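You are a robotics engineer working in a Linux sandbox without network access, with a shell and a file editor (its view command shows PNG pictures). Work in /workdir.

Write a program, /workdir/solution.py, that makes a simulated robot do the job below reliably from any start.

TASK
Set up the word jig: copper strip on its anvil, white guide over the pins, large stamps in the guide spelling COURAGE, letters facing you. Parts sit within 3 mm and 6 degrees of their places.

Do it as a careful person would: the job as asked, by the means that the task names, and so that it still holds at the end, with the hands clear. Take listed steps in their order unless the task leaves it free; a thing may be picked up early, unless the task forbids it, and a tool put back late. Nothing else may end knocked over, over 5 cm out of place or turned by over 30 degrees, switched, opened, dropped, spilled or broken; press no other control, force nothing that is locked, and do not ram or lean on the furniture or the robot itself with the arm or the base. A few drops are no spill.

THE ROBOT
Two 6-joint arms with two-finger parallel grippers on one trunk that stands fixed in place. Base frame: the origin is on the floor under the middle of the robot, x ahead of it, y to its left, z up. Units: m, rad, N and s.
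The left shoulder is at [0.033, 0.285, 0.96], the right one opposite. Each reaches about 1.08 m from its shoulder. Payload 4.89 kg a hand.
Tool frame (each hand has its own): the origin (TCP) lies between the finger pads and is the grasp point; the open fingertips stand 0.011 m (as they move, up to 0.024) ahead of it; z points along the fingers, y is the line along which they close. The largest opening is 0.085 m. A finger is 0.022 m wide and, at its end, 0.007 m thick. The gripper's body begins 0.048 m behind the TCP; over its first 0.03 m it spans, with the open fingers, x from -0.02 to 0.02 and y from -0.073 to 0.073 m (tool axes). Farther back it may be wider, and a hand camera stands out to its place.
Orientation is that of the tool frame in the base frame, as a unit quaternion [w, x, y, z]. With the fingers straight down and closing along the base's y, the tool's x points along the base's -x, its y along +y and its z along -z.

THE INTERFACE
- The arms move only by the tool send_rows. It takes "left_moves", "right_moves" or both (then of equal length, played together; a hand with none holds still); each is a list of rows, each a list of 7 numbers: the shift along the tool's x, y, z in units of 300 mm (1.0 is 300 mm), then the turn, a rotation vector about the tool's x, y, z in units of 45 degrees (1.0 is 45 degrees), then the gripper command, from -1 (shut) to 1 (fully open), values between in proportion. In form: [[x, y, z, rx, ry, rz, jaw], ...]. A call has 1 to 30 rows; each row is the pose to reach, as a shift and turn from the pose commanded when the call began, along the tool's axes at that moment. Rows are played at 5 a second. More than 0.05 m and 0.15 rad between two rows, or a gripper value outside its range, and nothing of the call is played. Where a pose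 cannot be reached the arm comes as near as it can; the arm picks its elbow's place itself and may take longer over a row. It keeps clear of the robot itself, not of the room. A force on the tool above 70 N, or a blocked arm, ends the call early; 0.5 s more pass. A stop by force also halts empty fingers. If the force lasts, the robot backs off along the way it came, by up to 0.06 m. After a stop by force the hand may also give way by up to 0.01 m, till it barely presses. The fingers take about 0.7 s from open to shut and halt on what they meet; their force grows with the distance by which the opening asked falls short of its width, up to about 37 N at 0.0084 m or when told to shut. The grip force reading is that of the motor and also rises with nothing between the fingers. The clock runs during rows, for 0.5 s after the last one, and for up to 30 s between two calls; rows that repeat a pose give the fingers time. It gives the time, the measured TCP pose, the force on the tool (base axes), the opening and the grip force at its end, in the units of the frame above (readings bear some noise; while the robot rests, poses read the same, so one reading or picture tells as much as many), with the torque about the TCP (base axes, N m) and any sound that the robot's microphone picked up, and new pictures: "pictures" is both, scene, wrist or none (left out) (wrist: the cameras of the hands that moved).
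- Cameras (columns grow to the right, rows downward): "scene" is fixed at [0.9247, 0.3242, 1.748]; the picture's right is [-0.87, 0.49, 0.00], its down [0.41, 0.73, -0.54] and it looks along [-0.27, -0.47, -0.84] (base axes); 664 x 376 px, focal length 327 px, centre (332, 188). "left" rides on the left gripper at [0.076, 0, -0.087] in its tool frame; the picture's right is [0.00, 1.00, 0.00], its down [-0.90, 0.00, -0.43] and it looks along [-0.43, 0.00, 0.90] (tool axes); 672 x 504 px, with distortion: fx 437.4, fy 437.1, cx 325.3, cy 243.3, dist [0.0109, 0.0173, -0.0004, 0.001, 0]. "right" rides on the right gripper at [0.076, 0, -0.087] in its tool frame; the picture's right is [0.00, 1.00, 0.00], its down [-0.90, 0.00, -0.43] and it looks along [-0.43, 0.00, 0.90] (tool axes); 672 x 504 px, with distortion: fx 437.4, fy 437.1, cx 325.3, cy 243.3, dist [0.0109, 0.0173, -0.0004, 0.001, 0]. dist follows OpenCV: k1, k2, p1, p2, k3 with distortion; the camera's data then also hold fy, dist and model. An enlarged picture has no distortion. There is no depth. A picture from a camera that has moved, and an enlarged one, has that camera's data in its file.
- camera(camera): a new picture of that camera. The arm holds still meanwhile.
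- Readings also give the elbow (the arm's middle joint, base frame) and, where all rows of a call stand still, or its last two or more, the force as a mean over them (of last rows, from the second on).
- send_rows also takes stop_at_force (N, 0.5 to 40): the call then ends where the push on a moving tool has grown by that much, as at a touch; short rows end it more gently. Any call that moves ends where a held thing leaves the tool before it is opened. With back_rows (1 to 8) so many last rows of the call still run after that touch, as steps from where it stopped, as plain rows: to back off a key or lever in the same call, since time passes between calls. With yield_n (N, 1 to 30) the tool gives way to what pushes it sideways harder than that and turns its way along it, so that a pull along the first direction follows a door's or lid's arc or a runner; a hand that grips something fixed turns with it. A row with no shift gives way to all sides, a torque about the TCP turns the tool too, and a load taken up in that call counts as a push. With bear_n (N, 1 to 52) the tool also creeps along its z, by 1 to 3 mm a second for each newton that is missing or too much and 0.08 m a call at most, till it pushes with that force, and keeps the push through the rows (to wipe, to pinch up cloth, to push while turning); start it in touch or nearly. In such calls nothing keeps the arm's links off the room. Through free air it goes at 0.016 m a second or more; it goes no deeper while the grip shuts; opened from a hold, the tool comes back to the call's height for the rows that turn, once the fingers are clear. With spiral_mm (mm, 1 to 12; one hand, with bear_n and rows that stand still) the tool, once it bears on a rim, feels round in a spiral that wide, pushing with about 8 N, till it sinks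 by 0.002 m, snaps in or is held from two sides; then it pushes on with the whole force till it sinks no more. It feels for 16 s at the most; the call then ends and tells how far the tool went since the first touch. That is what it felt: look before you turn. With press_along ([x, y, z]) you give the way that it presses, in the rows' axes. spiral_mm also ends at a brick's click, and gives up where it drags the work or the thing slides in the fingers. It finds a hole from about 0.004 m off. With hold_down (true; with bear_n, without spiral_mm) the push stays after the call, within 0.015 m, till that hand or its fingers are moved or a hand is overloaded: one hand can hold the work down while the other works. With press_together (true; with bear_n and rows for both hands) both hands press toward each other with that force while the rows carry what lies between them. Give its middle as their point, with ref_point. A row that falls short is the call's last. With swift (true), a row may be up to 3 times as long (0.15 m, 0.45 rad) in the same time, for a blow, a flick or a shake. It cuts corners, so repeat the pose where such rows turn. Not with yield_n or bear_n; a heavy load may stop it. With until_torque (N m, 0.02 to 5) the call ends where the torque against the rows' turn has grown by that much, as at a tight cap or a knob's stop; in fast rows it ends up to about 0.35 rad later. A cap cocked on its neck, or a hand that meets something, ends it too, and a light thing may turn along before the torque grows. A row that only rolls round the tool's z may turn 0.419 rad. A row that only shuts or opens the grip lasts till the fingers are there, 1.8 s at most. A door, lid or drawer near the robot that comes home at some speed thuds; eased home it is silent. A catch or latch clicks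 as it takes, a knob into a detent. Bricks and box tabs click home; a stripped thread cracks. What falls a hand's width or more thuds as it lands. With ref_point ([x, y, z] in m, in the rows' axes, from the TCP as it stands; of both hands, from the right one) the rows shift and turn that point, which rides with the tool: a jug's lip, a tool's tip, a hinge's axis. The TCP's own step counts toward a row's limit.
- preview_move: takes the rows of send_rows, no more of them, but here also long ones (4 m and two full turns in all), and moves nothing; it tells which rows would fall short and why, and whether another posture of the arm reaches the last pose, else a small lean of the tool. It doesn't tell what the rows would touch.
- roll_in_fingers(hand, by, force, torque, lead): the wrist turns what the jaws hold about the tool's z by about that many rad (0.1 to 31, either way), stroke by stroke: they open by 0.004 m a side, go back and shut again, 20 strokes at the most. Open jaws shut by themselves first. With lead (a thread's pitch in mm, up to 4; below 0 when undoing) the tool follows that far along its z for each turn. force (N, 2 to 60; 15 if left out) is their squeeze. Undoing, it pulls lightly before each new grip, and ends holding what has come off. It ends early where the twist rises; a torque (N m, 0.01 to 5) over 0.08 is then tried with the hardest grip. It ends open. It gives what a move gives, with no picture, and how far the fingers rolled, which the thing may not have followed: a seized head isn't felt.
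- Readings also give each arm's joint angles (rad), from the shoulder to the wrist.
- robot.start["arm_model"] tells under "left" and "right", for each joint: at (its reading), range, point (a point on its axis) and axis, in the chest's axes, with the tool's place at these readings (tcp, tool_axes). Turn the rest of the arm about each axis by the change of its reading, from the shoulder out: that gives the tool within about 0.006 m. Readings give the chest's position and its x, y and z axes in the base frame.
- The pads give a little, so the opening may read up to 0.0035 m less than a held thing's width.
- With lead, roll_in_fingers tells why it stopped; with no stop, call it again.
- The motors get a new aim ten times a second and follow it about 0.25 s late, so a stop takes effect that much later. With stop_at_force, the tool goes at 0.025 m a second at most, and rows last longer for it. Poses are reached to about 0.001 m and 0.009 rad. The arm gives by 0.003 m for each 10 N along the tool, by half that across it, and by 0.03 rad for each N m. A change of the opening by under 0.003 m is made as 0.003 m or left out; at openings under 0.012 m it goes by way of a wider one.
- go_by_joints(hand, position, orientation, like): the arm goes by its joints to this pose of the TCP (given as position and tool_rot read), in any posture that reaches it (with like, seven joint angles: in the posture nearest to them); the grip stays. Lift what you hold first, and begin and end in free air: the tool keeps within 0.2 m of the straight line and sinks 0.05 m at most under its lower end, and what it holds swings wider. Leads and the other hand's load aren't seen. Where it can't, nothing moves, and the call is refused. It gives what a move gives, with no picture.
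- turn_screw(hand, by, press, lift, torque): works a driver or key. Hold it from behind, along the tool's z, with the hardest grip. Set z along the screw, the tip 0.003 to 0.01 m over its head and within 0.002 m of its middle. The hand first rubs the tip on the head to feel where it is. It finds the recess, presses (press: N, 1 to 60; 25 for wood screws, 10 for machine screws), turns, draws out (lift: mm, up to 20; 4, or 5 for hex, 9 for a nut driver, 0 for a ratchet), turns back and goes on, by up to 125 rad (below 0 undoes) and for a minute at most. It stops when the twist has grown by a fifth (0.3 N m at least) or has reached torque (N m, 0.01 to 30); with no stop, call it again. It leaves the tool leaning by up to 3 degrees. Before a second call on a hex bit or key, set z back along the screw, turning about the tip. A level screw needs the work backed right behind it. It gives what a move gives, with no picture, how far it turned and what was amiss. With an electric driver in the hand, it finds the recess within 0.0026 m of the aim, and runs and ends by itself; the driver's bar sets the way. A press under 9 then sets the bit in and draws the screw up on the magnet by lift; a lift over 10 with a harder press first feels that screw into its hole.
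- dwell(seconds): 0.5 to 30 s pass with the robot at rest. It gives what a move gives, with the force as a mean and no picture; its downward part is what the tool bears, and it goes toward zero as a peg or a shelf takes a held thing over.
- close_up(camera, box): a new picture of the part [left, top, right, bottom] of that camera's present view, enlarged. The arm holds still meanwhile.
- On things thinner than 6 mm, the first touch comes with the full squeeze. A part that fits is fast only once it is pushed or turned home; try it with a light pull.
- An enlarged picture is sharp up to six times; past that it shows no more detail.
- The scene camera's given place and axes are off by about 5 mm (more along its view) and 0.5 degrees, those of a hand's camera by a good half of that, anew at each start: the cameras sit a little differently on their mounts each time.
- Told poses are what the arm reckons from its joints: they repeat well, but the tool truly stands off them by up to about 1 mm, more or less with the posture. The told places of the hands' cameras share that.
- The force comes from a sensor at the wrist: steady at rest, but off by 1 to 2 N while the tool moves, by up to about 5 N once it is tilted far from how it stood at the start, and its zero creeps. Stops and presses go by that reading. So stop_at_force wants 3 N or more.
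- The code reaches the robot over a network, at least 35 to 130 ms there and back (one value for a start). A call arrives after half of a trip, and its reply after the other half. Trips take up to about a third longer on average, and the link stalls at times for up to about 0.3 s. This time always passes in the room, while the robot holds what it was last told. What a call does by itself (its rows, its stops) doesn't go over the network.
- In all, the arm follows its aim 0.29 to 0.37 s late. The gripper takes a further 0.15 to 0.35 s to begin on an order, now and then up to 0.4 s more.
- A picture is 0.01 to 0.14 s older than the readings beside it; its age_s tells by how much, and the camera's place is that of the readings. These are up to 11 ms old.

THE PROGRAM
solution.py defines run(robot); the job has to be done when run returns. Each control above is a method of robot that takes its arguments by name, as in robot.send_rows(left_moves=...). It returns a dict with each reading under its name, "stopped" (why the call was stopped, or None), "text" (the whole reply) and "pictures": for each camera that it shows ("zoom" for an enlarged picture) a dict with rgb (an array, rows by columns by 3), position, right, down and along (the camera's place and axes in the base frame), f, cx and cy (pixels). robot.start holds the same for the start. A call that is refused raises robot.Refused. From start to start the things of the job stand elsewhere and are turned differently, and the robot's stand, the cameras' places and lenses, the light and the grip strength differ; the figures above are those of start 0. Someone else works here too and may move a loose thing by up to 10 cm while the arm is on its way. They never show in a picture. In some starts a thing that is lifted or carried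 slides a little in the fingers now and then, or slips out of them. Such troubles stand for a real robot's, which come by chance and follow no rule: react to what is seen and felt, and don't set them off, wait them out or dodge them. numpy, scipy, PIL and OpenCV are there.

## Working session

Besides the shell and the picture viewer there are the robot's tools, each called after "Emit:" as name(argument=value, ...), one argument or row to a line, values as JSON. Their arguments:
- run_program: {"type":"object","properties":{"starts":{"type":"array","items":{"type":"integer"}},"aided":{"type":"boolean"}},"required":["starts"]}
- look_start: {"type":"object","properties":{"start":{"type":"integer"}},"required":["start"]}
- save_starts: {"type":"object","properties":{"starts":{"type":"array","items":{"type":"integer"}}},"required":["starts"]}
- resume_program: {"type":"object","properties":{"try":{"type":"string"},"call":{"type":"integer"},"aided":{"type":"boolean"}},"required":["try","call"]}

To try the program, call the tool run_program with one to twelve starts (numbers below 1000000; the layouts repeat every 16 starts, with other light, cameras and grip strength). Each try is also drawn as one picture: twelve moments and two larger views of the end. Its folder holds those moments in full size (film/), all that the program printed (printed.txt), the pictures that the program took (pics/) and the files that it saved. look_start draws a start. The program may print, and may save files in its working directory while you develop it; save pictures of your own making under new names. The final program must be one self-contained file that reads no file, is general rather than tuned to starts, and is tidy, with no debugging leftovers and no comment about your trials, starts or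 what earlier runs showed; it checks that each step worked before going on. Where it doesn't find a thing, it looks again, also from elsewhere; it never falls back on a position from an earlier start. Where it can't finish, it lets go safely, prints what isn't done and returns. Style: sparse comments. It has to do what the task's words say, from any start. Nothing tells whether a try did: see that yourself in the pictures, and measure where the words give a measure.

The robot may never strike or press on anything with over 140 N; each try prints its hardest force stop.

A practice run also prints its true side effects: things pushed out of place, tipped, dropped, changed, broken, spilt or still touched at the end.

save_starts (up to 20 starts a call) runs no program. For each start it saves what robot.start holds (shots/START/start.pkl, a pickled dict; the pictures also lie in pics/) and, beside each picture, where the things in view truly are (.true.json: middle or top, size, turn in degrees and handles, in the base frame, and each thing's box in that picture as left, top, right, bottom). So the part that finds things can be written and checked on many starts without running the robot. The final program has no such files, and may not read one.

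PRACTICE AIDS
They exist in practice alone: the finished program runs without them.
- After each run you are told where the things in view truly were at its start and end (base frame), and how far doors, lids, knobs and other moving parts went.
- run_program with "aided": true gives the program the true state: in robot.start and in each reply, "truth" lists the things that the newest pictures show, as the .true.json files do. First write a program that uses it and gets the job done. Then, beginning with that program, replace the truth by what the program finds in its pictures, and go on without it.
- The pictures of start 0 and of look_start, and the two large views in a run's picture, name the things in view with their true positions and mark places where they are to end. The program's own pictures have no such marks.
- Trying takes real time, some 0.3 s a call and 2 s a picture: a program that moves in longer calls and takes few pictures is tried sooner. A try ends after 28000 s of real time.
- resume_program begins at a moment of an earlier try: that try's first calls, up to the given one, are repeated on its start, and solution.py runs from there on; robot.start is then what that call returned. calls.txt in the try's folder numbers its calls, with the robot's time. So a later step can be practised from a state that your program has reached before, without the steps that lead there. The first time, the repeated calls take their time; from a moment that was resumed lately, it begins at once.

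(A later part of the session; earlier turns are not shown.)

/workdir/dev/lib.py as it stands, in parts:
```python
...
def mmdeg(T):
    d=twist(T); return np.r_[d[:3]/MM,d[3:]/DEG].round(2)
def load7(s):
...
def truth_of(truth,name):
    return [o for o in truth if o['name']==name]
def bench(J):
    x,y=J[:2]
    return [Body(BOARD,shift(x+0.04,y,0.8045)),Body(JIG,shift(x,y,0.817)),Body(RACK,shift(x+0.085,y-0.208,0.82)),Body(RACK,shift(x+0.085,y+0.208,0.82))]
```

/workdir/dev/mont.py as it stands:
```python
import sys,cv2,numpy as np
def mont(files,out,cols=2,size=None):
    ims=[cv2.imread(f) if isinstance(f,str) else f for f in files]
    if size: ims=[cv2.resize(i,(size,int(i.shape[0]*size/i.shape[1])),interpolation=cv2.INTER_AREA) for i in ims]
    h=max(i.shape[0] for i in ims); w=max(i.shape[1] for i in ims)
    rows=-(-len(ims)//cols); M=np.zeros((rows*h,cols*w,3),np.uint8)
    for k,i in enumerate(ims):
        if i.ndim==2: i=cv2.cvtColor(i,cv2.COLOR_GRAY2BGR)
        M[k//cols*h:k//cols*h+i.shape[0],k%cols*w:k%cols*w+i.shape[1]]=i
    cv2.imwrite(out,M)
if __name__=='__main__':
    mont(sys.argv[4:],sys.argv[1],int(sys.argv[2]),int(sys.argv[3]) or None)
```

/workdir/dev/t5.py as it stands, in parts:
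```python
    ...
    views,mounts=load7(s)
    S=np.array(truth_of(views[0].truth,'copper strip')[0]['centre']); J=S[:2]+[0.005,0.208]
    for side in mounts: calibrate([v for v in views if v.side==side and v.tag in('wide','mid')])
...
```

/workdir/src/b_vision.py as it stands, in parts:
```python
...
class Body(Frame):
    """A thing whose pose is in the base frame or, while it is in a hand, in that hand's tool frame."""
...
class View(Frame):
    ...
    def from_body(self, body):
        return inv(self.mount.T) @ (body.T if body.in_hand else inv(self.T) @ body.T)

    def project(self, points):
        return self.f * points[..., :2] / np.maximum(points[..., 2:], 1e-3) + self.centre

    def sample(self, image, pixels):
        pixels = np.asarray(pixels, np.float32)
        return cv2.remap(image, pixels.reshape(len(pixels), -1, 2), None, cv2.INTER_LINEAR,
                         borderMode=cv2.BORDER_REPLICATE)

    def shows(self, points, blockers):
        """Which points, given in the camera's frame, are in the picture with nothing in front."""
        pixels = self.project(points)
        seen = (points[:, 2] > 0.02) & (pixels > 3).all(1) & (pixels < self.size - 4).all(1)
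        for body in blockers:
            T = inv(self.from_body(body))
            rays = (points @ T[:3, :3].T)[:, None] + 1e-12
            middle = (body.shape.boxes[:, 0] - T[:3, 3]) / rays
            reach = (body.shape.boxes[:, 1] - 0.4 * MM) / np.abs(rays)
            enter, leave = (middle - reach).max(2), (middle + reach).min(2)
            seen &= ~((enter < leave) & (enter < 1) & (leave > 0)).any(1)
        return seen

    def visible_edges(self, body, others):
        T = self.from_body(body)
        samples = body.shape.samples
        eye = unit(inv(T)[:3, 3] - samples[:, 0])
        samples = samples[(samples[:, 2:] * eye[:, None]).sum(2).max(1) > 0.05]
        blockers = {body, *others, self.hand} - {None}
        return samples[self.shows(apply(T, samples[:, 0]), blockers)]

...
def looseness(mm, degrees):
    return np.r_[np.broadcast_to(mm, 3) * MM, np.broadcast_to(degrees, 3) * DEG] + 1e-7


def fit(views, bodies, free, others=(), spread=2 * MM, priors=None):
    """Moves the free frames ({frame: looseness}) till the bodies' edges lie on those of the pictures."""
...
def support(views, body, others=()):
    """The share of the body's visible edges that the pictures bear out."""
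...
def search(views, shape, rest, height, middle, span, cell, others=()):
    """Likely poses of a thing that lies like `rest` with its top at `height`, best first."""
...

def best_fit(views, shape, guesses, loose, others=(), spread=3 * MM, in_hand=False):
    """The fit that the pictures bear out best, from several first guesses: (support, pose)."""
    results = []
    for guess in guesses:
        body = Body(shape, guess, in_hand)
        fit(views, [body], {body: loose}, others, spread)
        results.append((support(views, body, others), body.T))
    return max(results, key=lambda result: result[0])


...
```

View /workdir/tmp/a.png

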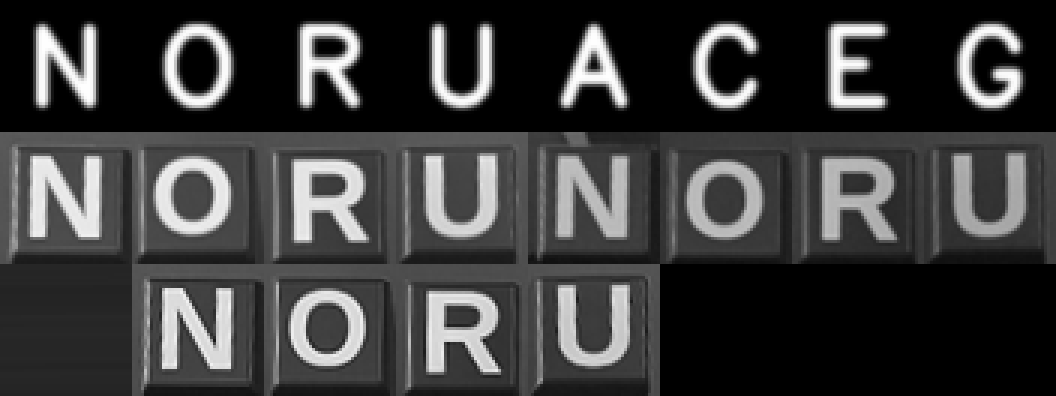

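```bash
cd /workdir && cat > src/a_geometry.py <<'E'
"""Sets up the word jig: strip on the anvil, guide over the pins, stamps spelling the word."""
import itertools
import string
from collections import namedtuple

import cv2
import numpy as np
from scipy.spatial.transform import Rotation

WORD = "COURAGE"
MM = 0.001
DEG = np.pi / 180
X, Y, Z = np.eye(3)
TABLE_HEIGHT = 0.8


class Trouble(Exception):
    """A step did not work."""


# ---------------------------------------------------------------- poses, as 4 x 4 matrices

def pose(position=(0, 0, 0), rotation=np.eye(3)):
    T = np.eye(4)
    T[:3, :3], T[:3, 3] = rotation, position
    return T


def shift(x=0.0, y=0.0, z=0.0):
    return pose((x, y, z))


def turn(vector):
    return pose(rotation=cv2.Rodrigues(np.asarray(vector, float))[0])


def inv(T):
    return pose(-T[:3, :3].T @ T[:3, 3], T[:3, :3].T)


def apply(T, points):
    return points @ T[:3, :3].T + T[:3, 3]


def twist(T):
    return np.r_[T[:3, 3], Rotation.from_matrix(T[:3, :3]).as_rotvec()]


def untwist(step):
    return shift(*step[:3]) @ turn(step[3:])


def gap(A, B):
    """Distance and angle between two poses."""
    step = twist(inv(A) @ B)
    return np.linalg.norm(step[:3]), np.linalg.norm(step[3:])


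def unit(v):
    return v / np.linalg.norm(v, axis=-1, keepdims=True)


QUARTERS = [turn(Z * k * np.pi / 2) for k in range(4)]


# ---------------------------------------------------------------- shapes of the things, in mm

def rectangle(x, y, z, hx, hy):
    return np.array([(x - hx, y - hy, z), (x + hx, y - hy, z), (x + hx, y + hy, z), (x - hx, y + hy, z)], float)


def circle(x, y, z, radius):
    return np.array([(x + radius * np.cos(a), y + radius * np.sin(a), z) for a in np.arange(0, 360, 30) * DEG])


class Shape:
    """Edges, to find a thing in a picture, and boxes, for what it hides and blocks."""

    def __init__(self, name, spacing, colour=None):
        self.name, self.spacing = name, spacing
        self.colour = colour  # of r, g and b: greater on the thing than around it
        self.samples = np.zeros((0, 4, 3))  # point, direction, normals of the two faces
        self.boxes = np.zeros((0, 2, 3))  # centre, half size

    @property
    def half(self):
        return self.boxes[0, 1]

    def edge(self, a, b, face, other_face=None):
        a, b = np.asarray(a, float), np.asarray(b, float)
        count = max(1, round(np.linalg.norm(b - a) / self.spacing))
        faces = [face, face if other_face is None else other_face]
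        rows = [[(a + (b - a) * (i + 0.5) / count) * MM, unit(b - a), *faces] for i in range(count)]
        self.samples = np.concatenate([self.samples, rows])

    def outline(self, ring):
        for a, b in zip(ring, np.roll(ring, -1, 0)):
            self.edge(a, b, Z)

    def loft(self, *rings):
        """A solid through rectangles that are given from the bottom up."""
        sides = [unit(np.cross(np.roll(low, -1, 0) - low, high - low)) for low, high in zip(rings, rings[1:])]
        faces = [[-Z] * 4, *sides, [Z] * 4]
        for (k, ring), i in itertools.product(enumerate(rings), range(4)):
            self.edge(ring[i], ring[(i + 1) % 4], faces[k][i], faces[k + 1][i])
            if k:
                self.edge(rings[k - 1][i], ring[i], faces[k][i], faces[k][i - 1])

    def box(self, x, y, z):
        ends = np.array([x, y, z]) * MM
        self.boxes = np.concatenate([self.boxes, [[ends.mean(1), np.ptp(ends, axis=1) / 2]]])
        return self

    def block(self, x, y, z):
        self.loft(*[rectangle(np.mean(x), np.mean(y), h, np.ptp(x) / 2, np.ptp(y) / 2) for h in z])
        return self.box(x, y, z)


GUIDE_HOLES = [54 - 18 * i for i in range(7)]
RACK_SEATS = [shift(45 * MM, (rack + hole) * MM, 42 * MM) for rack in (-208, 208) for hole in (-48, -16, 16, 48)]
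STRIP_SEAT, GUIDE_SEAT = shift(z=21 * MM), shift(z=40 * MM)
STAMP_SEATS = [shift(0, y * MM, 19.5 * MM) for y in GUIDE_HOLES]
LANE = 10 * MM  # the free strip of board between the jig and the racks

TABLE = Shape("table", 0).box((-400, 900), (-900, 900), (-100, -4.5))
BOARD = Shape("board", 4, lambda r, g, b: b / r).block((-95, 95), (-290, 290), (-4.5, 4.5))
JIG = Shape("jig", 3, lambda r, g, b: r + g).block((-30, 30), (-108, 108), (-8, 8))
STRIP = Shape("strip", 2, lambda r, g, b: (r / g) ** 2).box((-6.35, 6.35), (-76, 76), (-1, 1))
GUIDE = Shape("guide", 3, lambda r, g, b: b).block((-15, 15), (-106, 106), (-12, 12))
STAMP = Shape("stamp", 1.5, lambda r, g, b: 100 / b).box((-5, 5), (-5, 5), (-37.5, 37.5))


def add_details():
    JIG.block((-5.25, 5.25), (-76, 76), (8, 20))
    STAMP.loft(rectangle(0, 0, -37.5, 2.8, 2.8), rectangle(0, 0, -30.5, 5, 5), rectangle(0, 0, 37.5, 5, 5))
    for y in GUIDE_HOLES:
        GUIDE.outline(rectangle(0, y, 12, 6.5, 6.5))
    for side in (-1, 1):
        rack, rest, pin = 208 * side, 52 * side - 208, 94 * side
        BOARD.block((31, 59), (rack - 65, rack + 65), (4.5, 26.5))
        BOARD.block((-58, -32), (rest - 4, rest + 4), (4.5, 16.5))
        JIG.box((-10.5, 10.5), (61.5 * side, 82 * side), (8, 26))
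        JIG.box((-8, 8), (pin - 8, pin + 8), (8, 28)).box((-4, 4), (pin - 4, pin + 4), (28, 59))
        GUIDE.outline(circle(0, pin, 12, 5))
        STRIP.edge((6.35 * side, -73, 1), (6.35 * side, 73, 1), Z, X * side)
        STRIP.edge((-4, 76 * side, 1), (4, 76 * side, 1), Z, Y * side)


add_details()


def fingertip(opening):
    """How far the fingertips stand ahead of the TCP."""
    return np.sqrt(0.0575 ** 2 - (opening / 2 - 0.0055) ** 2) - 0.033


def hand_shape(opening):
    inner, tip = opening / 2 / MM, fingertip(opening) / MM
    heel = tip - 37.5
    hand = Shape("hand", 1.5).box((-40, 40), (-45, 45), (-250, -78)).box((40, 100), (-25, 25), (-130, -72))
    hand.box((-20, 20), (-55 - 0.45 * inner, 55 + 0.45 * inner), (-78, -50))
    for side in (-1, 1):
        face, rubber, back = side * inner, side * (inner + 1.7), side * (inner + 7)
        for y in (face, rubber, back):
            hand.edge((11, y, heel), (11, y, tip - 3), X)
        hand.edge((11, face, heel), (11, back, heel), X)
        hand.edge((10.2, face, tip - 0.8), (10.2, back, tip - 0.8), X)
        hand.edge((-8, face, tip), (8, face, tip), -side * Y)
        hand.edge((-11, face, heel), (-11, face, tip - 3), -side * Y)
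        hand.edge((-11, face, heel), (11, face, heel), -side * Y)
        hand.box((-10.8, 10.8), (face, back), (heel, tip - 0.5))
        hand.box((-8, 8), (back, side * (inner + 14)), (heel, tip - 7))
        hand.box((-20, 20), (side * (inner + 3), side * (inner + 34)), (-60, heel - 4))
    return hand
E
python - <<'E'
s=open('/workdir/src/b_vision.py').read()
s=s[:s.index('def best_fit')]+'''def best_fit(views, body, guesses, loose, others, spread=3 * MM, prior=None):
    """Fits the body from several first guesses, leaves it at the best fit and tells its support."""
    results = []
    for guess in guesses:
        body.T = guess
        fit(views, [body], {body: loose}, others, spread, None if prior is None else {body: prior})
        doubt = 0 if prior is None else 0.015 * np.linalg.norm(twist(inv(prior) @ body.T) / loose)
        results.append((support(views, body, others) - doubt, body.T))
    score, body.T = max(results, key=lambda result: result[0])
    return score


def glyph(letter):
    canvas = np.zeros((200, 200), np.uint8)
    cv2.putText(canvas, letter, (30, 160), cv2.FONT_HERSHEY_SIMPLEX, 5, 255, 21)
    x, y, w, h = cv2.boundingRect(canvas)
    half = min(round(63 * w / h), 66)
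    face = np.zeros((136, 136), np.float32)
    face[12:124, 68 - half:68 + half] = cv2.resize(canvas[y:y + h, x:x + w], (2 * half, 112))
    return cv2.GaussianBlur(cv2.resize(face, (34, 34), interpolation=cv2.INTER_AREA), (0, 0), 0.8)


GLYPHS = {letter: glyph(letter) for letter in string.ascii_uppercase}


def patch(view, body, others, middle, right, down, count):
    """Brightness of a square on a body's face and its size in pixels, or None if it isn't in plain view."""
    steps = (np.arange(count) - (count - 1) / 2) * 0.25 * MM
    T = view.from_body(body)
    points = apply(T, middle * MM + steps[None, :, None] * right + steps[:, None, None] * down)
    facing = unit(points.mean((0, 1))) @ T[:3, :3] @ np.cross(right, down)
    inner = points[count // 5:-count // 5:3, count // 5:-count // 5:3].reshape(-1, 3)
    if facing < 0.25 or view.shows(inner, {view.hand, *others} - {None, body}).mean() < 0.8:
        return None
    return view.sample(view.rgb, view.project(points)).mean(2), facing * np.ptp(steps) * view.f / T[2, 3]


def read_top(views, stamp, others):
    """The letter on a stamp's top, how it is turned, and how well it matches; None if the top isn't in view."""
    patches = [patch(view, stamp, others, 37.5 * Z, -Y, -X, 44) for view in views]
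    patches = [(image, pixels) for image, pixels in filter(None, patches) if pixels > 14]
    if not patches:
        return None
    match = {(letter, k): np.average([cv2.matchTemplate(image, np.rot90(GLYPHS[letter], k).copy(),
                                                        cv2.TM_CCOEFF_NORMED).max() for image, _ in patches],
                                     weights=[pixels ** 2 for _, pixels in patches])
             for letter in GLYPHS for k in range(2 if letter in "HINOSXZ" else 4)}
    letter, k = max(match, key=match.get)
    return letter, QUARTERS[k], match[letter, k]


def label_is_behind(views, stamp, others):
    """Whether the pale label, which belongs on the stamp's -x face, shows itself to be on the other one."""
    votes = 0
    for view, side in itertools.product(views, (-1, 1)):
        label, shaft = (patch(view, stamp, others, 5 * side * X + z * Z, side * Y, -Z, 28) for z in (29, 17))
        if label and shaft:
            pale = np.percentile(label[0], 70) > 1.35 * np.percentile(shaft[0], 70)
            votes += side * label[1] * (1 if pale else -1)
    return votes > 0
'''
open('/workdir/src/b_vision.py','w').write(s)
E
cat > dev/t6.py <<'E'
from lib import *
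def calibrate(V):
    m=V[0].mount; told=m.T; res=[]
    for d in itertools.product((-5,5),repeat=3):
        m.T=told@shift(*np.array(d)*MM)
        fit(V,[],{m:looseness(6,0.3)},spread=3*MM,priors={m:told})
        res.append((np.mean([support([v],v.hand) for v in V]),m.T))
    m.T=max(res,key=lambda r:r[0])[1]
ims=[]
for s in (8,0,2,4,5,1):
    views,mounts=load7(s)
    S=np.array(truth_of(views[0].truth,'copper strip')[0]['centre']); J=S[:2]+[0.005,0.208]
    for side in mounts: calibrate([v for v in views if v.side==side and v.tag in('wide','mid')])
    V=[v for v in views if v.tag in ('wide','mid')]
    TB=bench(J); t=time.time()
    board=Body(BOARD); T=search(V,BOARD,np.eye(4),0.809,J+[0.05,0.01],(0.04,0.04),4*MM)[0][1]
    q=best_fit(V,board,[T@Q@shift(z=z*MM) for Q in QUARTERS[::2] for z in (-5,0,5)],looseness(5,[0,0,2]),[],4*MM)
    jig=Body(JIG); T=search(V,JIG,np.eye(4),board.T[2,3]+0.0205,board.T[:2,3],(0.08,0.2),2*MM)[0][1]
    q2=best_fit(V,jig,[T],looseness([3,3,0],[0,0,2]),[board]); known=[board,jig]
    print(s,round(q,2),mmdeg(inv(TB[0].T)@board.T),round(q2,2),mmdeg(inv(TB[1].T)@jig.T))
    fit(V,known,{board:looseness(2,[0,0,1]),jig:looseness([2,2,0.3],[0,0,1]),**{v:looseness(0.6,0.1) for v in V},**{m:looseness(0.5,0.2) for m in mounts.values()}})
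    print(s,mmdeg(inv(TB[0].T)@board.T),mmdeg(inv(TB[1].T)@jig.T))
    stamps=[Body(STAMP,board.T@S) for S in RACK_SEATS]
    for name,shape,hs,cell in (('copper strip',STRIP,(0.811,0.823),1.5),):
        tr=[o for v in views for o in truth_of(v.truth,name)][0]
        c=sorted([x for h in hs for x in search(V,shape,np.eye(4),h,J+[0.04,0.0],(0.2,0.3),cell*MM,known+stamps)],key=lambda x:-x[0])
        for sc,T in c[:3]:
            b=Body(shape); q=best_fit(V,b,[T],looseness(5,[5,15,5]),known+stamps); T=b.T
            print('   ',name,round(sc,2),round(q,2),((T[:3,3]-tr['centre'])/MM).round(1),mmdeg(T)[3:],tr['yaw'],tr['tilt'])
    for v in views:
        if v.tag=='rack':
            fit([v],known,{v:looseness(1,0.1)},stamps); line=[]
            for b in stamps:
                if len(v.visible_edges(b,known+stamps))>20:
                    fit([v],[b],{b:looseness([1,1,0.5],[2,2,2])},known+stamps,spread=1*MM)
                    r=read_top([v],b,known+stamps); im=patch(v,b,known+stamps,37.5*Z,-Y,-X,44)[0]
                    sc=sorted([(cv2.matchTemplate(im,np.rot90(GLYPHS[l],k).copy(),cv2.TM_CCOEFF_NORMED).max(),l,k) for l in GLYPHS for k in range(4)],reverse=True)
                    alt=[x for x in sc if x[1]!=r[0] or (x[2]%2)][0]
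                    lab=[np.percentile(patch(v,b,known+stamps,-5*X+z*Z,-Y,-Z,28)[0],70) for z in (29,17)]
                    line.append(f"{r[0]}{mmdeg(r[1])[5]:.0f} {r[2]:.2f}/{alt[1]}{alt[2]} {alt[0]:.2f} s{support([v],b,known+stamps):.2f} L{lab[0]/lab[1]:.1f}")
                    if s==8: ims.append(patch(v,b,[],-5*X+27.5*Z,-Y,-Z,80)[0])
            print('   ',' | '.join(line))
mont([cv2.resize(p,None,fx=2,fy=2).astype(np.uint8) for p in ims],'tmp/a.png',8)
E
sed -i 's/^def bench.*/def bench(J):/; s/,Body(RACK,shift(x+0.085,y-0.208,0.82)),Body(RACK,shift(x+0.085,y+0.208,0.82))//' dev/lib.py; python dev/t6.py
```

```text
8 0.0 [-320. -320.   -5.    0.    0.    0.] 0.0 [-468. -628.   -5.    0.    0.    0.]
8 [-320. -320.   -5.    0.    0.    0.] [-468. -628.   -5.    0.    0.    0.]
    copper strip 0.0 0.0 [-231. -168.  -12.] [0. 0. 0.] -90.0 0
    copper strip 0.0 0.0 [-231. -168.  -12.] [0. 0. 0.] -90.0 0
    copper strip 0.0 0.0 [-231. -168.  -12.] [0. 0. 0.] -90.0 0
    
    
0 0.0 [-320. -320.   -5.    0.    0.    0.] 0.0 [-468. -628.   -5.    0.    0.    0.]
0 [-320. -320.   -5.    0.    0.    0.] [-468. -628.   -5.    0.    0.    0.]
    copper strip 0.0 0.0 [-231. -168.  -12.] [0. 0. 0.] -90.0 0
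    copper strip 0.0 0.0 [-231. -168.  -12.] [0. 0. 0.] -90.0 0
    copper strip 0.0 0.0 [-231. -168.  -12.] [0. 0. 0.] -90.0 0
    
    
2 0.0 [-320. -320.   -5.    0.    0.    0.] 0.0 [-468. -628.   -5.    0.    0.    0.]
2 [-320. -320.   -5.    0.    0.    0.] [-468. -628.   -5.    0.    0.    0.]
    copper strip 0.0 0.0 [-231. -168.  -12.] [0. 0. 0.] -90.0 0
    copper strip 0.0 0.0 [-231. -168.  -12.] [0. 0. 0.] -90.0 0
    copper strip 0.0 0.0 [-231. -168.  -12.] [0. 0. 0.] -90.0 0
    
    
4 0.0 [-320. -320.   -5.    0.    0.    0.] 0.0 [-468. -628.   -5.    0.    0.    0.]
4 [-320. -320.   -5.    0.    0.    0.] [-468. -628.   -5.    0.    0.    0.]
    copper strip 0.0 0.0 [-231. -168.  -12.] [0. 0. 0.] -90.0 0
    copper strip 0.0 0.0 [-231. -168.  -12.] [0. 0. 0.] -90.0 0
    copper strip 0.0 0.0 [-231. -168.  -12.] [0. 0. 0.] -90.0 0
    
    
5 0.0 [-320. -320.   -5.    0.    0.    0.] 0.0 [-468. -628.   -5.    0.    0.    0.]
5 [-320. -320.   -5.    0.    0.    0.] [-468. -628.   -5.    0.    0.    0.]
    copper strip 0.0 0.0 [-231. -168.  -12.] [0. 0. 0.] -90.0 0
    copper strip 0.0 0.0 [-231. -168.  -12.] [0. 0. 0.] -90.0 0
    copper strip 0.0 0.0 [-231. -168.  -12.] [0. 0. 0.] -90.0 0
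    
    
1 0.0 [-320. -320.   -5.    0.    0.    0.] 0.0 [-468. -628.   -5.    0.    0.    0.]
1 [-320. -320.   -5.    0.    0.    0.] [-468. -628.   -5.    0.    0.    0.]
    copper strip 0.0 0.0 [-231. -168.  -12.] [0. 0. 0.] -90.0 0
    copper strip 0.0 0.0 [-231. -168.  -12.] [0. 0. 0.] -90.0 0
    copper strip 0.0 0.0 [-231. -168.  -12.] [0. 0. 0.] -90.0 0
    
    Traceback (most recent call last):
  File "/workdir/dev/t6.py", line 43, in <module>
    mont([cv2.resize(p,None,fx=2,fy=2).astype(np.uint8) for p in ims],'tmp/a.png',8)
    ~~~~^^^^^^^^^^^^^^^^^^^^^^^^^^^^^^^^^^^^^^^^^^^^^^^^^^^^^^^^^^^^^^^^^^^^^^^^^^^^
  File "/workdir/dev/mont.py", line 5, in mont
    h=max(i.shape[0] for i in ims); w=max(i.shape[1] for i in ims)
ValueError: max() iterable argument is empty
```

View /workdir/tmp/a.png

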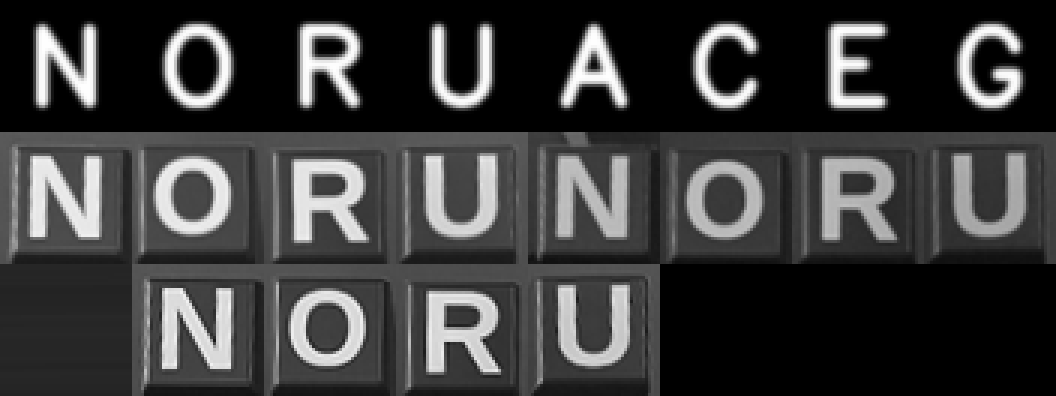

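```bash
cd /workdir && sed -i 's/(enter < leave) & (enter < 1) & (leave > 0)/(0 < enter) \& (enter < leave) \& (enter < 1)/' src/b_vision.py && python dev/t6.py
```

```text
8 0.52 [-1.08 -0.23 -0.89 -0.    0.    0.1 ] 0.45 [-0.44  0.09 -0.89  0.   -0.   -0.17]
8 [ 0.5  -0.32 -0.11  0.    0.   -0.05] [ 0.36 -0.03 -1.37  0.    0.   -0.04]
    copper strip 1.31 0.88 [ 0.1 -0.1  0. ] [-0.84 -2.03 -0.19] -90.0 0
    copper strip 1.22 0.84 [ 0.6  1.1 -2.5] [-4.79 -4.35 -0.78] -90.0 0
    copper strip 0.91 0.66 [ -0.2 -41.7   1.5] [-0.74 -3.32 -0.18] -90.0 0
    U0 0.96/O2 0.75 s0.77 L4.6 | R0 0.94/P0 0.85 s0.75 L4.7 | O0 0.95/O3 0.87 s0.77 L4.8 | N0 0.91/H2 0.74 s0.76 L4.5
    G0 0.88/O2 0.85 s0.79 L4.8 | E0 0.89/B0 0.77 s0.77 L4.6 | C0 0.92/O2 0.84 s0.77 L4.9 | A0 0.89/V2 0.84 s0.78 L4.2
0 0.66 [ 0.06 -0.33 -1.34 -0.    0.   -0.07] 0.58 [-0.19 -0.08 -1.34  0.    0.   -0.12]
0 [ 0.95 -0.23 -0.41 -0.    0.   -0.04] [ 0.74 -0.   -1.62  0.    0.   -0.06]
    copper strip 1.3 0.89 [ 0.5 -0.1 -0.4] [-0.54 -3.   -0.06] -90.0 0
    copper strip 1.23 0.86 [ 1.   1.  -2.3] [-4.03 -8.58 -0.43] -90.0 0
    copper strip 0.89 0.66 [  0.3 -43.3   2.2] [  3.05 -20.49   0.07] -90.0 0
    U0 0.97/O2 0.76 s0.77 L5.0 | R0 0.93/P0 0.84 s0.74 L4.9 | O0 0.93/O3 0.86 s0.76 L4.9 | N0 0.91/H2 0.74 s0.76 L4.6
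    G0 0.88/O2 0.82 s0.79 L4.8 | E0 0.87/B0 0.76 s0.78 L4.8 | C0 0.91/O2 0.82 s0.77 L5.2 | A0 0.88/V2 0.82 s0.77 L4.4
2 0.63 [ 0.31 -0.49 -1.09 -0.    0.    0.01] 0.53 [ 0.1  -0.19 -1.09  0.    0.   -0.11]
2 [ 1.11 -0.27 -0.11 -0.    0.   -0.02] [ 0.88 -0.06 -1.41  0.    0.   -0.05]
    copper strip 1.27 0.89 [ 0.8 -0.1 -0.3] [-0.64 -2.91 -0.1 ] -90.0 0
    copper strip 1.22 0.85 [ 1.3  0.7 -2.5] [-3.7  -5.38 -0.45] -90.0 0
    copper strip 0.89 0.69 [  0.9 -40.1  -0.5] [ 2.22 -4.56  0.37] -90.0 0
    U0 0.97/O2 0.75 s0.76 L4.5 | R0 0.93/P0 0.84 s0.74 L4.6 | O0 0.93/Q2 0.85 s0.76 L4.7 | N0 0.91/H2 0.74 s0.77 L4.1
    G0 0.87/O2 0.83 s0.80 L5.2 | E0 0.89/B0 0.76 s0.78 L5.0 | C0 0.91/O2 0.82 s0.77 L5.1 | A0 0.87/V2 0.83 s0.77 L4.5
4 0.68 [-0.37 -0.66 -1.47 -0.    0.   -0.06] 0.55 [-0.63 -0.2  -1.47 -0.    0.   -0.06]
4 [ 0.49 -0.5  -0.39  0.    0.   -0.04] [ 0.35  0.02 -1.84 -0.    0.   -0.03]
    copper strip 1.29 0.85 [ 0.  -0.2 -0.3] [-0.79 -2.49 -0.17] -90.0 0
    copper strip 1.16 0.7 [ 0.4  1.  -2.8] [-4.86  6.14 -1.17] -90.0 0
    copper strip 0.91 0.65 [  0.1 -39.3  -0.9] [ 0.04 -2.86 -0.02] -90.0 0
    U0 0.95/O2 0.75 s0.79 L4.3 | R0 0.91/P0 0.82 s0.76 L4.3 | O0 0.92/O3 0.83 s0.77 L4.5 | N0 0.87/H2 0.71 s0.80 L4.1
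    G0 0.91/O2 0.85 s0.75 L4.5 | E0 0.89/B0 0.78 s0.79 L4.2 | C0 0.94/O2 0.83 s0.71 L4.9 | A0 0.91/V2 0.86 s0.75 L4.3
5 0.49 [-0.27  0.35 -1.25  0.    0.   -0.09] 0.36 [-0.32  0.66 -1.25 -0.   -0.   -0.09]
5 [ 0.86  0.3  -0.36  0.    0.   -0.  ] [ 0.59  0.69 -1.58 -0.    0.   -0.05]
    copper strip 1.29 0.87 [ 0.6  0.6 -0.4] [-0.77 -4.19 -0.1 ] -90.0 0
    copper strip 1.23 0.87 [ 0.7  0.5 -0.9] [-0.61 -4.91 -0.06] -90.0 0
    copper strip 0.89 0.66 [  0.1 -42.1   2.1] [ 0.3  -1.67  0.05] -90.0 0
    U0 0.96/O2 0.75 s0.77 L5.0 | R0 0.94/P0 0.85 s0.74 L5.3 | O0 0.95/O3 0.87 s0.78 L5.1 | N0 0.91/H2 0.74 s0.77 L4.6
    G0 0.91/O2 0.85 s0.74 L5.0 | E0 0.89/B0 0.78 s0.74 L4.8 | C0 0.93/O2 0.83 s0.76 L5.2 | A0 0.90/V2 0.85 s0.72 L4.1
1 0.67 [-0.02 -0.27 -1.22  0.    0.   -0.  ] 0.55 [-0.42  0.09 -1.22 -0.    0.    0.01]
1 [ 0.92 -0.24  0.01  0.    0.   -0.02] [ 0.75  0.11 -1.73 -0.    0.   -0.03]
    copper strip 1.29 0.87 [ 0.5 -0.1 -0.5] [-0.72 -1.14 -0.13] -90.0 0
    copper strip 1.22 0.87 [ 0.6 -0.3 -0.9] [-0.63 -1.59 -0.1 ] -90.0 0
    copper strip 0.89 0.66 [  0.5 -42.6  -0.3] [-1.39 -2.87 -0.29] -90.0 0
    U0 0.95/O2 0.74 s0.78 L4.8 | R0 0.91/P0 0.84 s0.78 L4.9 | O0 0.91/Q0 0.83 s0.78 L5.0 | N0 0.87/H2 0.70 s0.78 L4.7
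    G0 0.90/O2 0.85 s0.76 L4.4 | E0 0.90/B0 0.78 s0.74 L4.3 | C0 0.92/O2 0.83 s0.75 L4.6 | A0 0.88/V2 0.83 s0.76 L4.1
```

View /workdir/tmp/a.png

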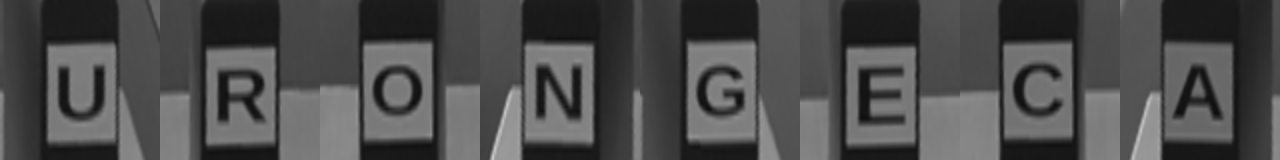

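```bash
cd /workdir && python - <<'E'
s=open('dev/t6.py').read()
s=s.replace("ims=[]\n","ims=[]; P={}\n").replace("                    if s==8: ims","                    P.setdefault(r[0],[]).append(im)\n                    if s==8: ims")
s+='''
pickle.dump(P,open('tmp/patches.pkl','wb'))
'''
open('dev/t6.py','w').write(s)
E
python dev/t6.py >/dev/null; python - <<'E'
import pickle,cv2,numpy as np
P=pickle.load(open('/workdir/tmp/patches.pkl','rb'))
rows=['']*15
for l in 'COURAGE':
    acc=[]
    for im in P[l]:
        big=cv2.resize(im,None,fx=4,fy=4,interpolation=cv2.INTER_CUBIC)
        lo,hi=np.percentile(big[20:-20,20:-20],[20,92]); m=((big-lo)/(hi-lo)).clip(0,1)
        b=(m>0.5).astype(np.uint8); b[:12]=0;b[-12:]=0;b[:,:12]=0;b[:,-12:]=0
        n,lab,st,_=cv2.connectedComponentsWithStats(b); x,y,w,h=st[1+st[1:,4].argmax(),:4]
        acc.append(cv2.getRectSubPix(m.astype(np.float32),(120,120),(x+w/2-0.5,y+h/2-0.5)))
    print(l,w/16,h/16)
    g=cv2.resize(np.mean(acc,0),(15,15),interpolation=cv2.INTER_AREA)
    for i in range(15): rows[i]+=''.join('#' if v>0.68 else '+' if v>0.3 else '.' for v in g[i])+' '
print('\n'.join(rows))
E
```

```text
C 6.5625 7.125
O 6.3125 6.4375
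U 6.0 6.9375
R 6.1875 6.875
A 6.5625 6.9375
G 6.3125 6.5
E 5.9375 7.25
.....+++++..... ............... ..++.......++.. ..++++++++..... ......+++...... ............... ..+++++++++++.. 
...+########... ....+#####+.... .+##+.....+##+. .##########+... .....+####..... ....++####+.... .+###########.. 
..+##########.. ...#########... .+##+.....+##+. .###########+.. .....#####..... ...#########... .+##########+.. 
..###+...+###+. ..####+.+####.. .+##+.....+##+. .###+....+###.. .....#####+.... ..+###+++####.. .+###.......... 
.+###......##+. .+###.....###+. .+##+.....+##+. .###+.....###.. ....+##+###.... ..###.....+##.. .+###.......... 
.###+.......... .+##......+##+. .+##+.....+##+. .###+.....###.. ....###.+##.... .+##+.......... .+###.......... 
.###........... .###.......###. .+##+.....+##+. .+##+....+###.. ...+##+.+##+... .+##........... .+##########+.. 
.###........... .###.......###. .+##+.....+##+. .###########... ...+##...###... .###....#####+. .+##########+.. 
.###........... .###.......###. .+##+.....+##+. .+#########.... ...###+++###... .+##....######. .+###+++++++... 
.###+.......... .+##+.....+##+. .+##+.....+##+. .+##+..+###.... ..+#########+.. .+##+.....+##+. .+###.......... 
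.+###......##+. .+###.....###+. .+###.....###+. .+##+...+##+... ..###########.. ..###......###. .+###.......... 
..###+....###+. ..####+.+###+.. ..###+...+###.. .+##+....###+.. ..###.....###.. ..+###++++###+. .+###.......... 
..+##########.. ...#########... ..+#########+.. .+##+....+###.. .+##+.....+##+. ...#########+.. .+###########+. 
...+########... ....+#####+.... ...+#######+... .+##+.....###+. .###.......###. ....+#####+.... .+###########+. 
.....+++++..... ............... .....++++...... ..++.......++.. ..+........+++. ............... ..+++++++++++.. 
```

```bash
cd /workdir && python - <<'E'
font='''
.....+++++..... ............... ..++.......++.. ..++++++++..... ......+++...... ............... ..+++++++++++..
...+########... ....+#####+.... .+##+.....+##+. .##########+... .....+####..... ....++####+.... .+###########..
..+##########.. ...#########... .+##+.....+##+. .###########+.. .....#####..... ...#########... .+##########+..
..###+...+###+. ..####+.+####.. .+##+.....+##+. .###+....+###.. .....#####+.... ..+###+++####.. .+###..........
.+###......##+. .+###.....###+. .+##+.....+##+. .###+.....###.. ....+##+###.... ..###.....+##.. .+###..........
.###+.......... .+##......+##+. .+##+.....+##+. .###+.....###.. ....###.+##.... .+##+.......... .+###..........
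.###........... .###.......###. .+##+.....+##+. .+##+....+###.. ...+##+.+##+... .+##........... .+##########+..
.###........... .###.......###. .+##+.....+##+. .###########... ...+##...###... .###....#####+. .+##########+..
.###........... .###.......###. .+##+.....+##+. .+#########.... ...###+++###... .+##....######. .+###+++++++...
.###+.......... .+##+.....+##+. .+##+.....+##+. .+##+..+###.... ..+#########+.. .+##+.....+##+. .+###..........
.+###......##+. .+###.....###+. .+###.....###+. .+##+...+##+... ..###########.. ..###......###. .+###..........
..###+....###+. ..####+.+###+.. ..###+...+###.. .+##+....###+.. ..###.....###.. ..+###++++###+. .+###..........
..+##########.. ...#########... ..+#########+.. .+##+....+###.. .+##+.....+##+. ...#########+.. .+###########+.
...+########... ....+#####+.... ...+#######+... .+##+.....###+. .###.......###. ....+#####+.... .+###########+.
.....+++++..... ............... .....++++...... ..++.......++.. ..+........+++. ............... ..+++++++++++..
'''
s=open('src/b_vision.py').read()
a=s.index('def glyph(letter)'); b=s.index('def patch(')
s=s[:a]+'TYPEFACE = """'+font+'''""".split()


def glyph(letter):
    rows = TYPEFACE[WORD.index(letter)::len(WORD)]
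    cells = np.pad(np.float32([[".+#".index(cell) for cell in row] for row in rows]), 1)
    return cv2.GaussianBlur(cv2.resize(cells, None, fx=2, fy=2), (0, 0), 0.8)


GLYPHS = {(letter, k): np.rot90(glyph(letter), k).copy()
          for letter in WORD for k in range(2 if letter == "O" else 4)}


'''+s[b:]
a=s.index('    match = {(letter, k)'); b=s.index('    letter, k = max(match')
s=s[:a]+'''    images, pixels = zip(*patches)
    match = {key: np.average([cv2.matchTemplate(image, drawn, cv2.TM_CCOEFF_NORMED).max() for image in images],
                             weights=np.square(pixels))
             for key, drawn in GLYPHS.items()}
'''+s[b:]
s=s.replace("for z in (29, 17))","for z in (26, 12))").replace("> 1.35 * np.percentile","> 1.8 * np.percentile")
open('src/b_vision.py','w').write(s)
s=open('src/a_geometry.py').read().replace("import string\n","")
open('src/a_geometry.py','w').write(s)
s=open('dev/t6.py').read()
s=s.replace("sc=sorted([(cv2.matchTemplate(im,np.rot90(GLYPHS[l],k).copy(),cv2.TM_CCOEFF_NORMED).max(),l,k) for l in GLYPHS for k in range(4)],reverse=True)","sc=sorted([(cv2.matchTemplate(im,g,cv2.TM_CCOEFF_NORMED).max(),l,k) for (l,k),g in GLYPHS.items()],reverse=True)").replace("for z in (29,17)","for z in (26,12)").replace("pickle.dump(P","#")
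open('dev/t6.py','w').write(s)
E
python dev/t6.py | grep '|'; cat src/b_vision.py | sed -n '/^def patch/,$p'
```

```text
    U0 0.95/R2 0.74 s0.77 L4.5 | R0 0.95/U2 0.73 s0.75 L4.6 | O0 0.95/O1 0.91 s0.77 L4.5 | R0 0.66/U0 0.61 s0.76 L4.2
    G0 0.95/O0 0.85 s0.79 L4.6 | E0 0.94/R0 0.67 s0.77 L4.6 | C0 0.95/O0 0.78 s0.77 L4.7 | A0 0.92/R0 0.56 s0.78 L4.1
    U0 0.96/R2 0.74 s0.77 L4.9 | R0 0.95/U2 0.73 s0.74 L4.7 | O0 0.95/O1 0.91 s0.76 L4.9 | R0 0.66/U0 0.61 s0.76 L4.5
    G0 0.93/O0 0.83 s0.79 L4.6 | E0 0.92/R0 0.65 s0.78 L4.9 | C0 0.93/O0 0.76 s0.77 L5.0 | A0 0.91/R0 0.55 s0.77 L4.3
    U0 0.96/R2 0.74 s0.76 L4.3 | R0 0.96/U2 0.73 s0.74 L4.5 | O0 0.94/O1 0.90 s0.76 L4.5 | R0 0.66/U0 0.60 s0.77 L4.2
    G0 0.94/O0 0.84 s0.80 L4.9 | E0 0.92/R0 0.65 s0.78 L4.8 | C0 0.93/O0 0.76 s0.77 L4.8 | A0 0.90/R0 0.55 s0.77 L4.2
    U0 0.94/O0 0.73 s0.79 L4.2 | R0 0.94/U2 0.72 s0.76 L4.1 | O0 0.92/O1 0.88 s0.77 L4.2 | R0 0.64/U0 0.59 s0.80 L3.9
    G0 0.95/O0 0.86 s0.75 L4.3 | E0 0.96/R0 0.68 s0.79 L4.6 | C0 0.97/G0 0.78 s0.71 L4.8 | A0 0.95/R0 0.58 s0.75 L4.3
    U0 0.96/R2 0.74 s0.77 L4.8 | R0 0.95/U2 0.73 s0.74 L4.9 | O0 0.96/O1 0.92 s0.78 L4.8 | R0 0.66/U0 0.61 s0.77 L4.4
    G0 0.95/O0 0.85 s0.74 L5.0 | E0 0.96/R0 0.66 s0.74 L5.0 | C0 0.96/O0 0.78 s0.76 L5.3 | A0 0.93/R0 0.58 s0.72 L4.4
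    U0 0.92/O0 0.72 s0.78 L4.6 | R0 0.92/U2 0.70 s0.78 L4.7 | O0 0.91/O1 0.87 s0.78 L4.8 | R0 0.62/U0 0.58 s0.78 L4.4
    G0 0.96/O0 0.86 s0.76 L4.3 | E0 0.96/R0 0.66 s0.74 L4.3 | C0 0.96/O0 0.77 s0.75 L4.6 | A0 0.92/R0 0.57 s0.76 L4.0
def patch(view, body, others, middle, right, down, count):
    """Brightness of a square on a body's face and its size in pixels, or None if it isn't in plain view."""
    steps = (np.arange(count) - (count - 1) / 2) * 0.25 * MM
    T = view.from_body(body)
    points = apply(T, middle * MM + steps[None, :, None] * right + steps[:, None, None] * down)
    facing = unit(points.mean((0, 1))) @ T[:3, :3] @ np.cross(right, down)
    inner = points[count // 5:-count // 5:3, count // 5:-count // 5:3].reshape(-1, 3)
    if facing < 0.25 or view.shows(inner, {view.hand, *others} - {None, body}).mean() < 0.8:
        return None
    return view.sample(view.rgb, view.project(points)).mean(2), facing * np.ptp(steps) * view.f / T[2, 3]


def read_top(views, stamp, others):
    """The letter on a stamp's top, how it is turned, and how well it matches; None if the top isn't in view."""
    patches = [patch(view, stamp, others, 37.5 * Z, -Y, -X, 44) for view in views]
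    patches = [(image, pixels) for image, pixels in filter(None, patches) if pixels > 14]
    if not patches:
        return None
    images, pixels = zip(*patches)
    match = {key: np.average([cv2.matchTemplate(image, drawn, cv2.TM_CCOEFF_NORMED).max() for image in images],
                             weights=np.square(pixels))
             for key, drawn in GLYPHS.items()}
    letter, k = max(match, key=match.get)
    return letter, QUARTERS[k], match[letter, k]


def label_is_behind(views, stamp, others):
    """Whether the pale label, which belongs on the stamp's -x face, shows itself to be on the other one."""
    votes = 0
    for view, side in itertools.product(views, (-1, 1)):
        label, shaft = (patch(view, stamp, others, 5 * side * X + z * Z, side * Y, -Z, 28) for z in (26, 12))
        if label and shaft:
            pale = np.percentile(label[0], 70) > 1.8 * np.percentile(shaft[0], 70)
            votes += side * label[1] * (1 if pale else -1)
    return votes > 0
```

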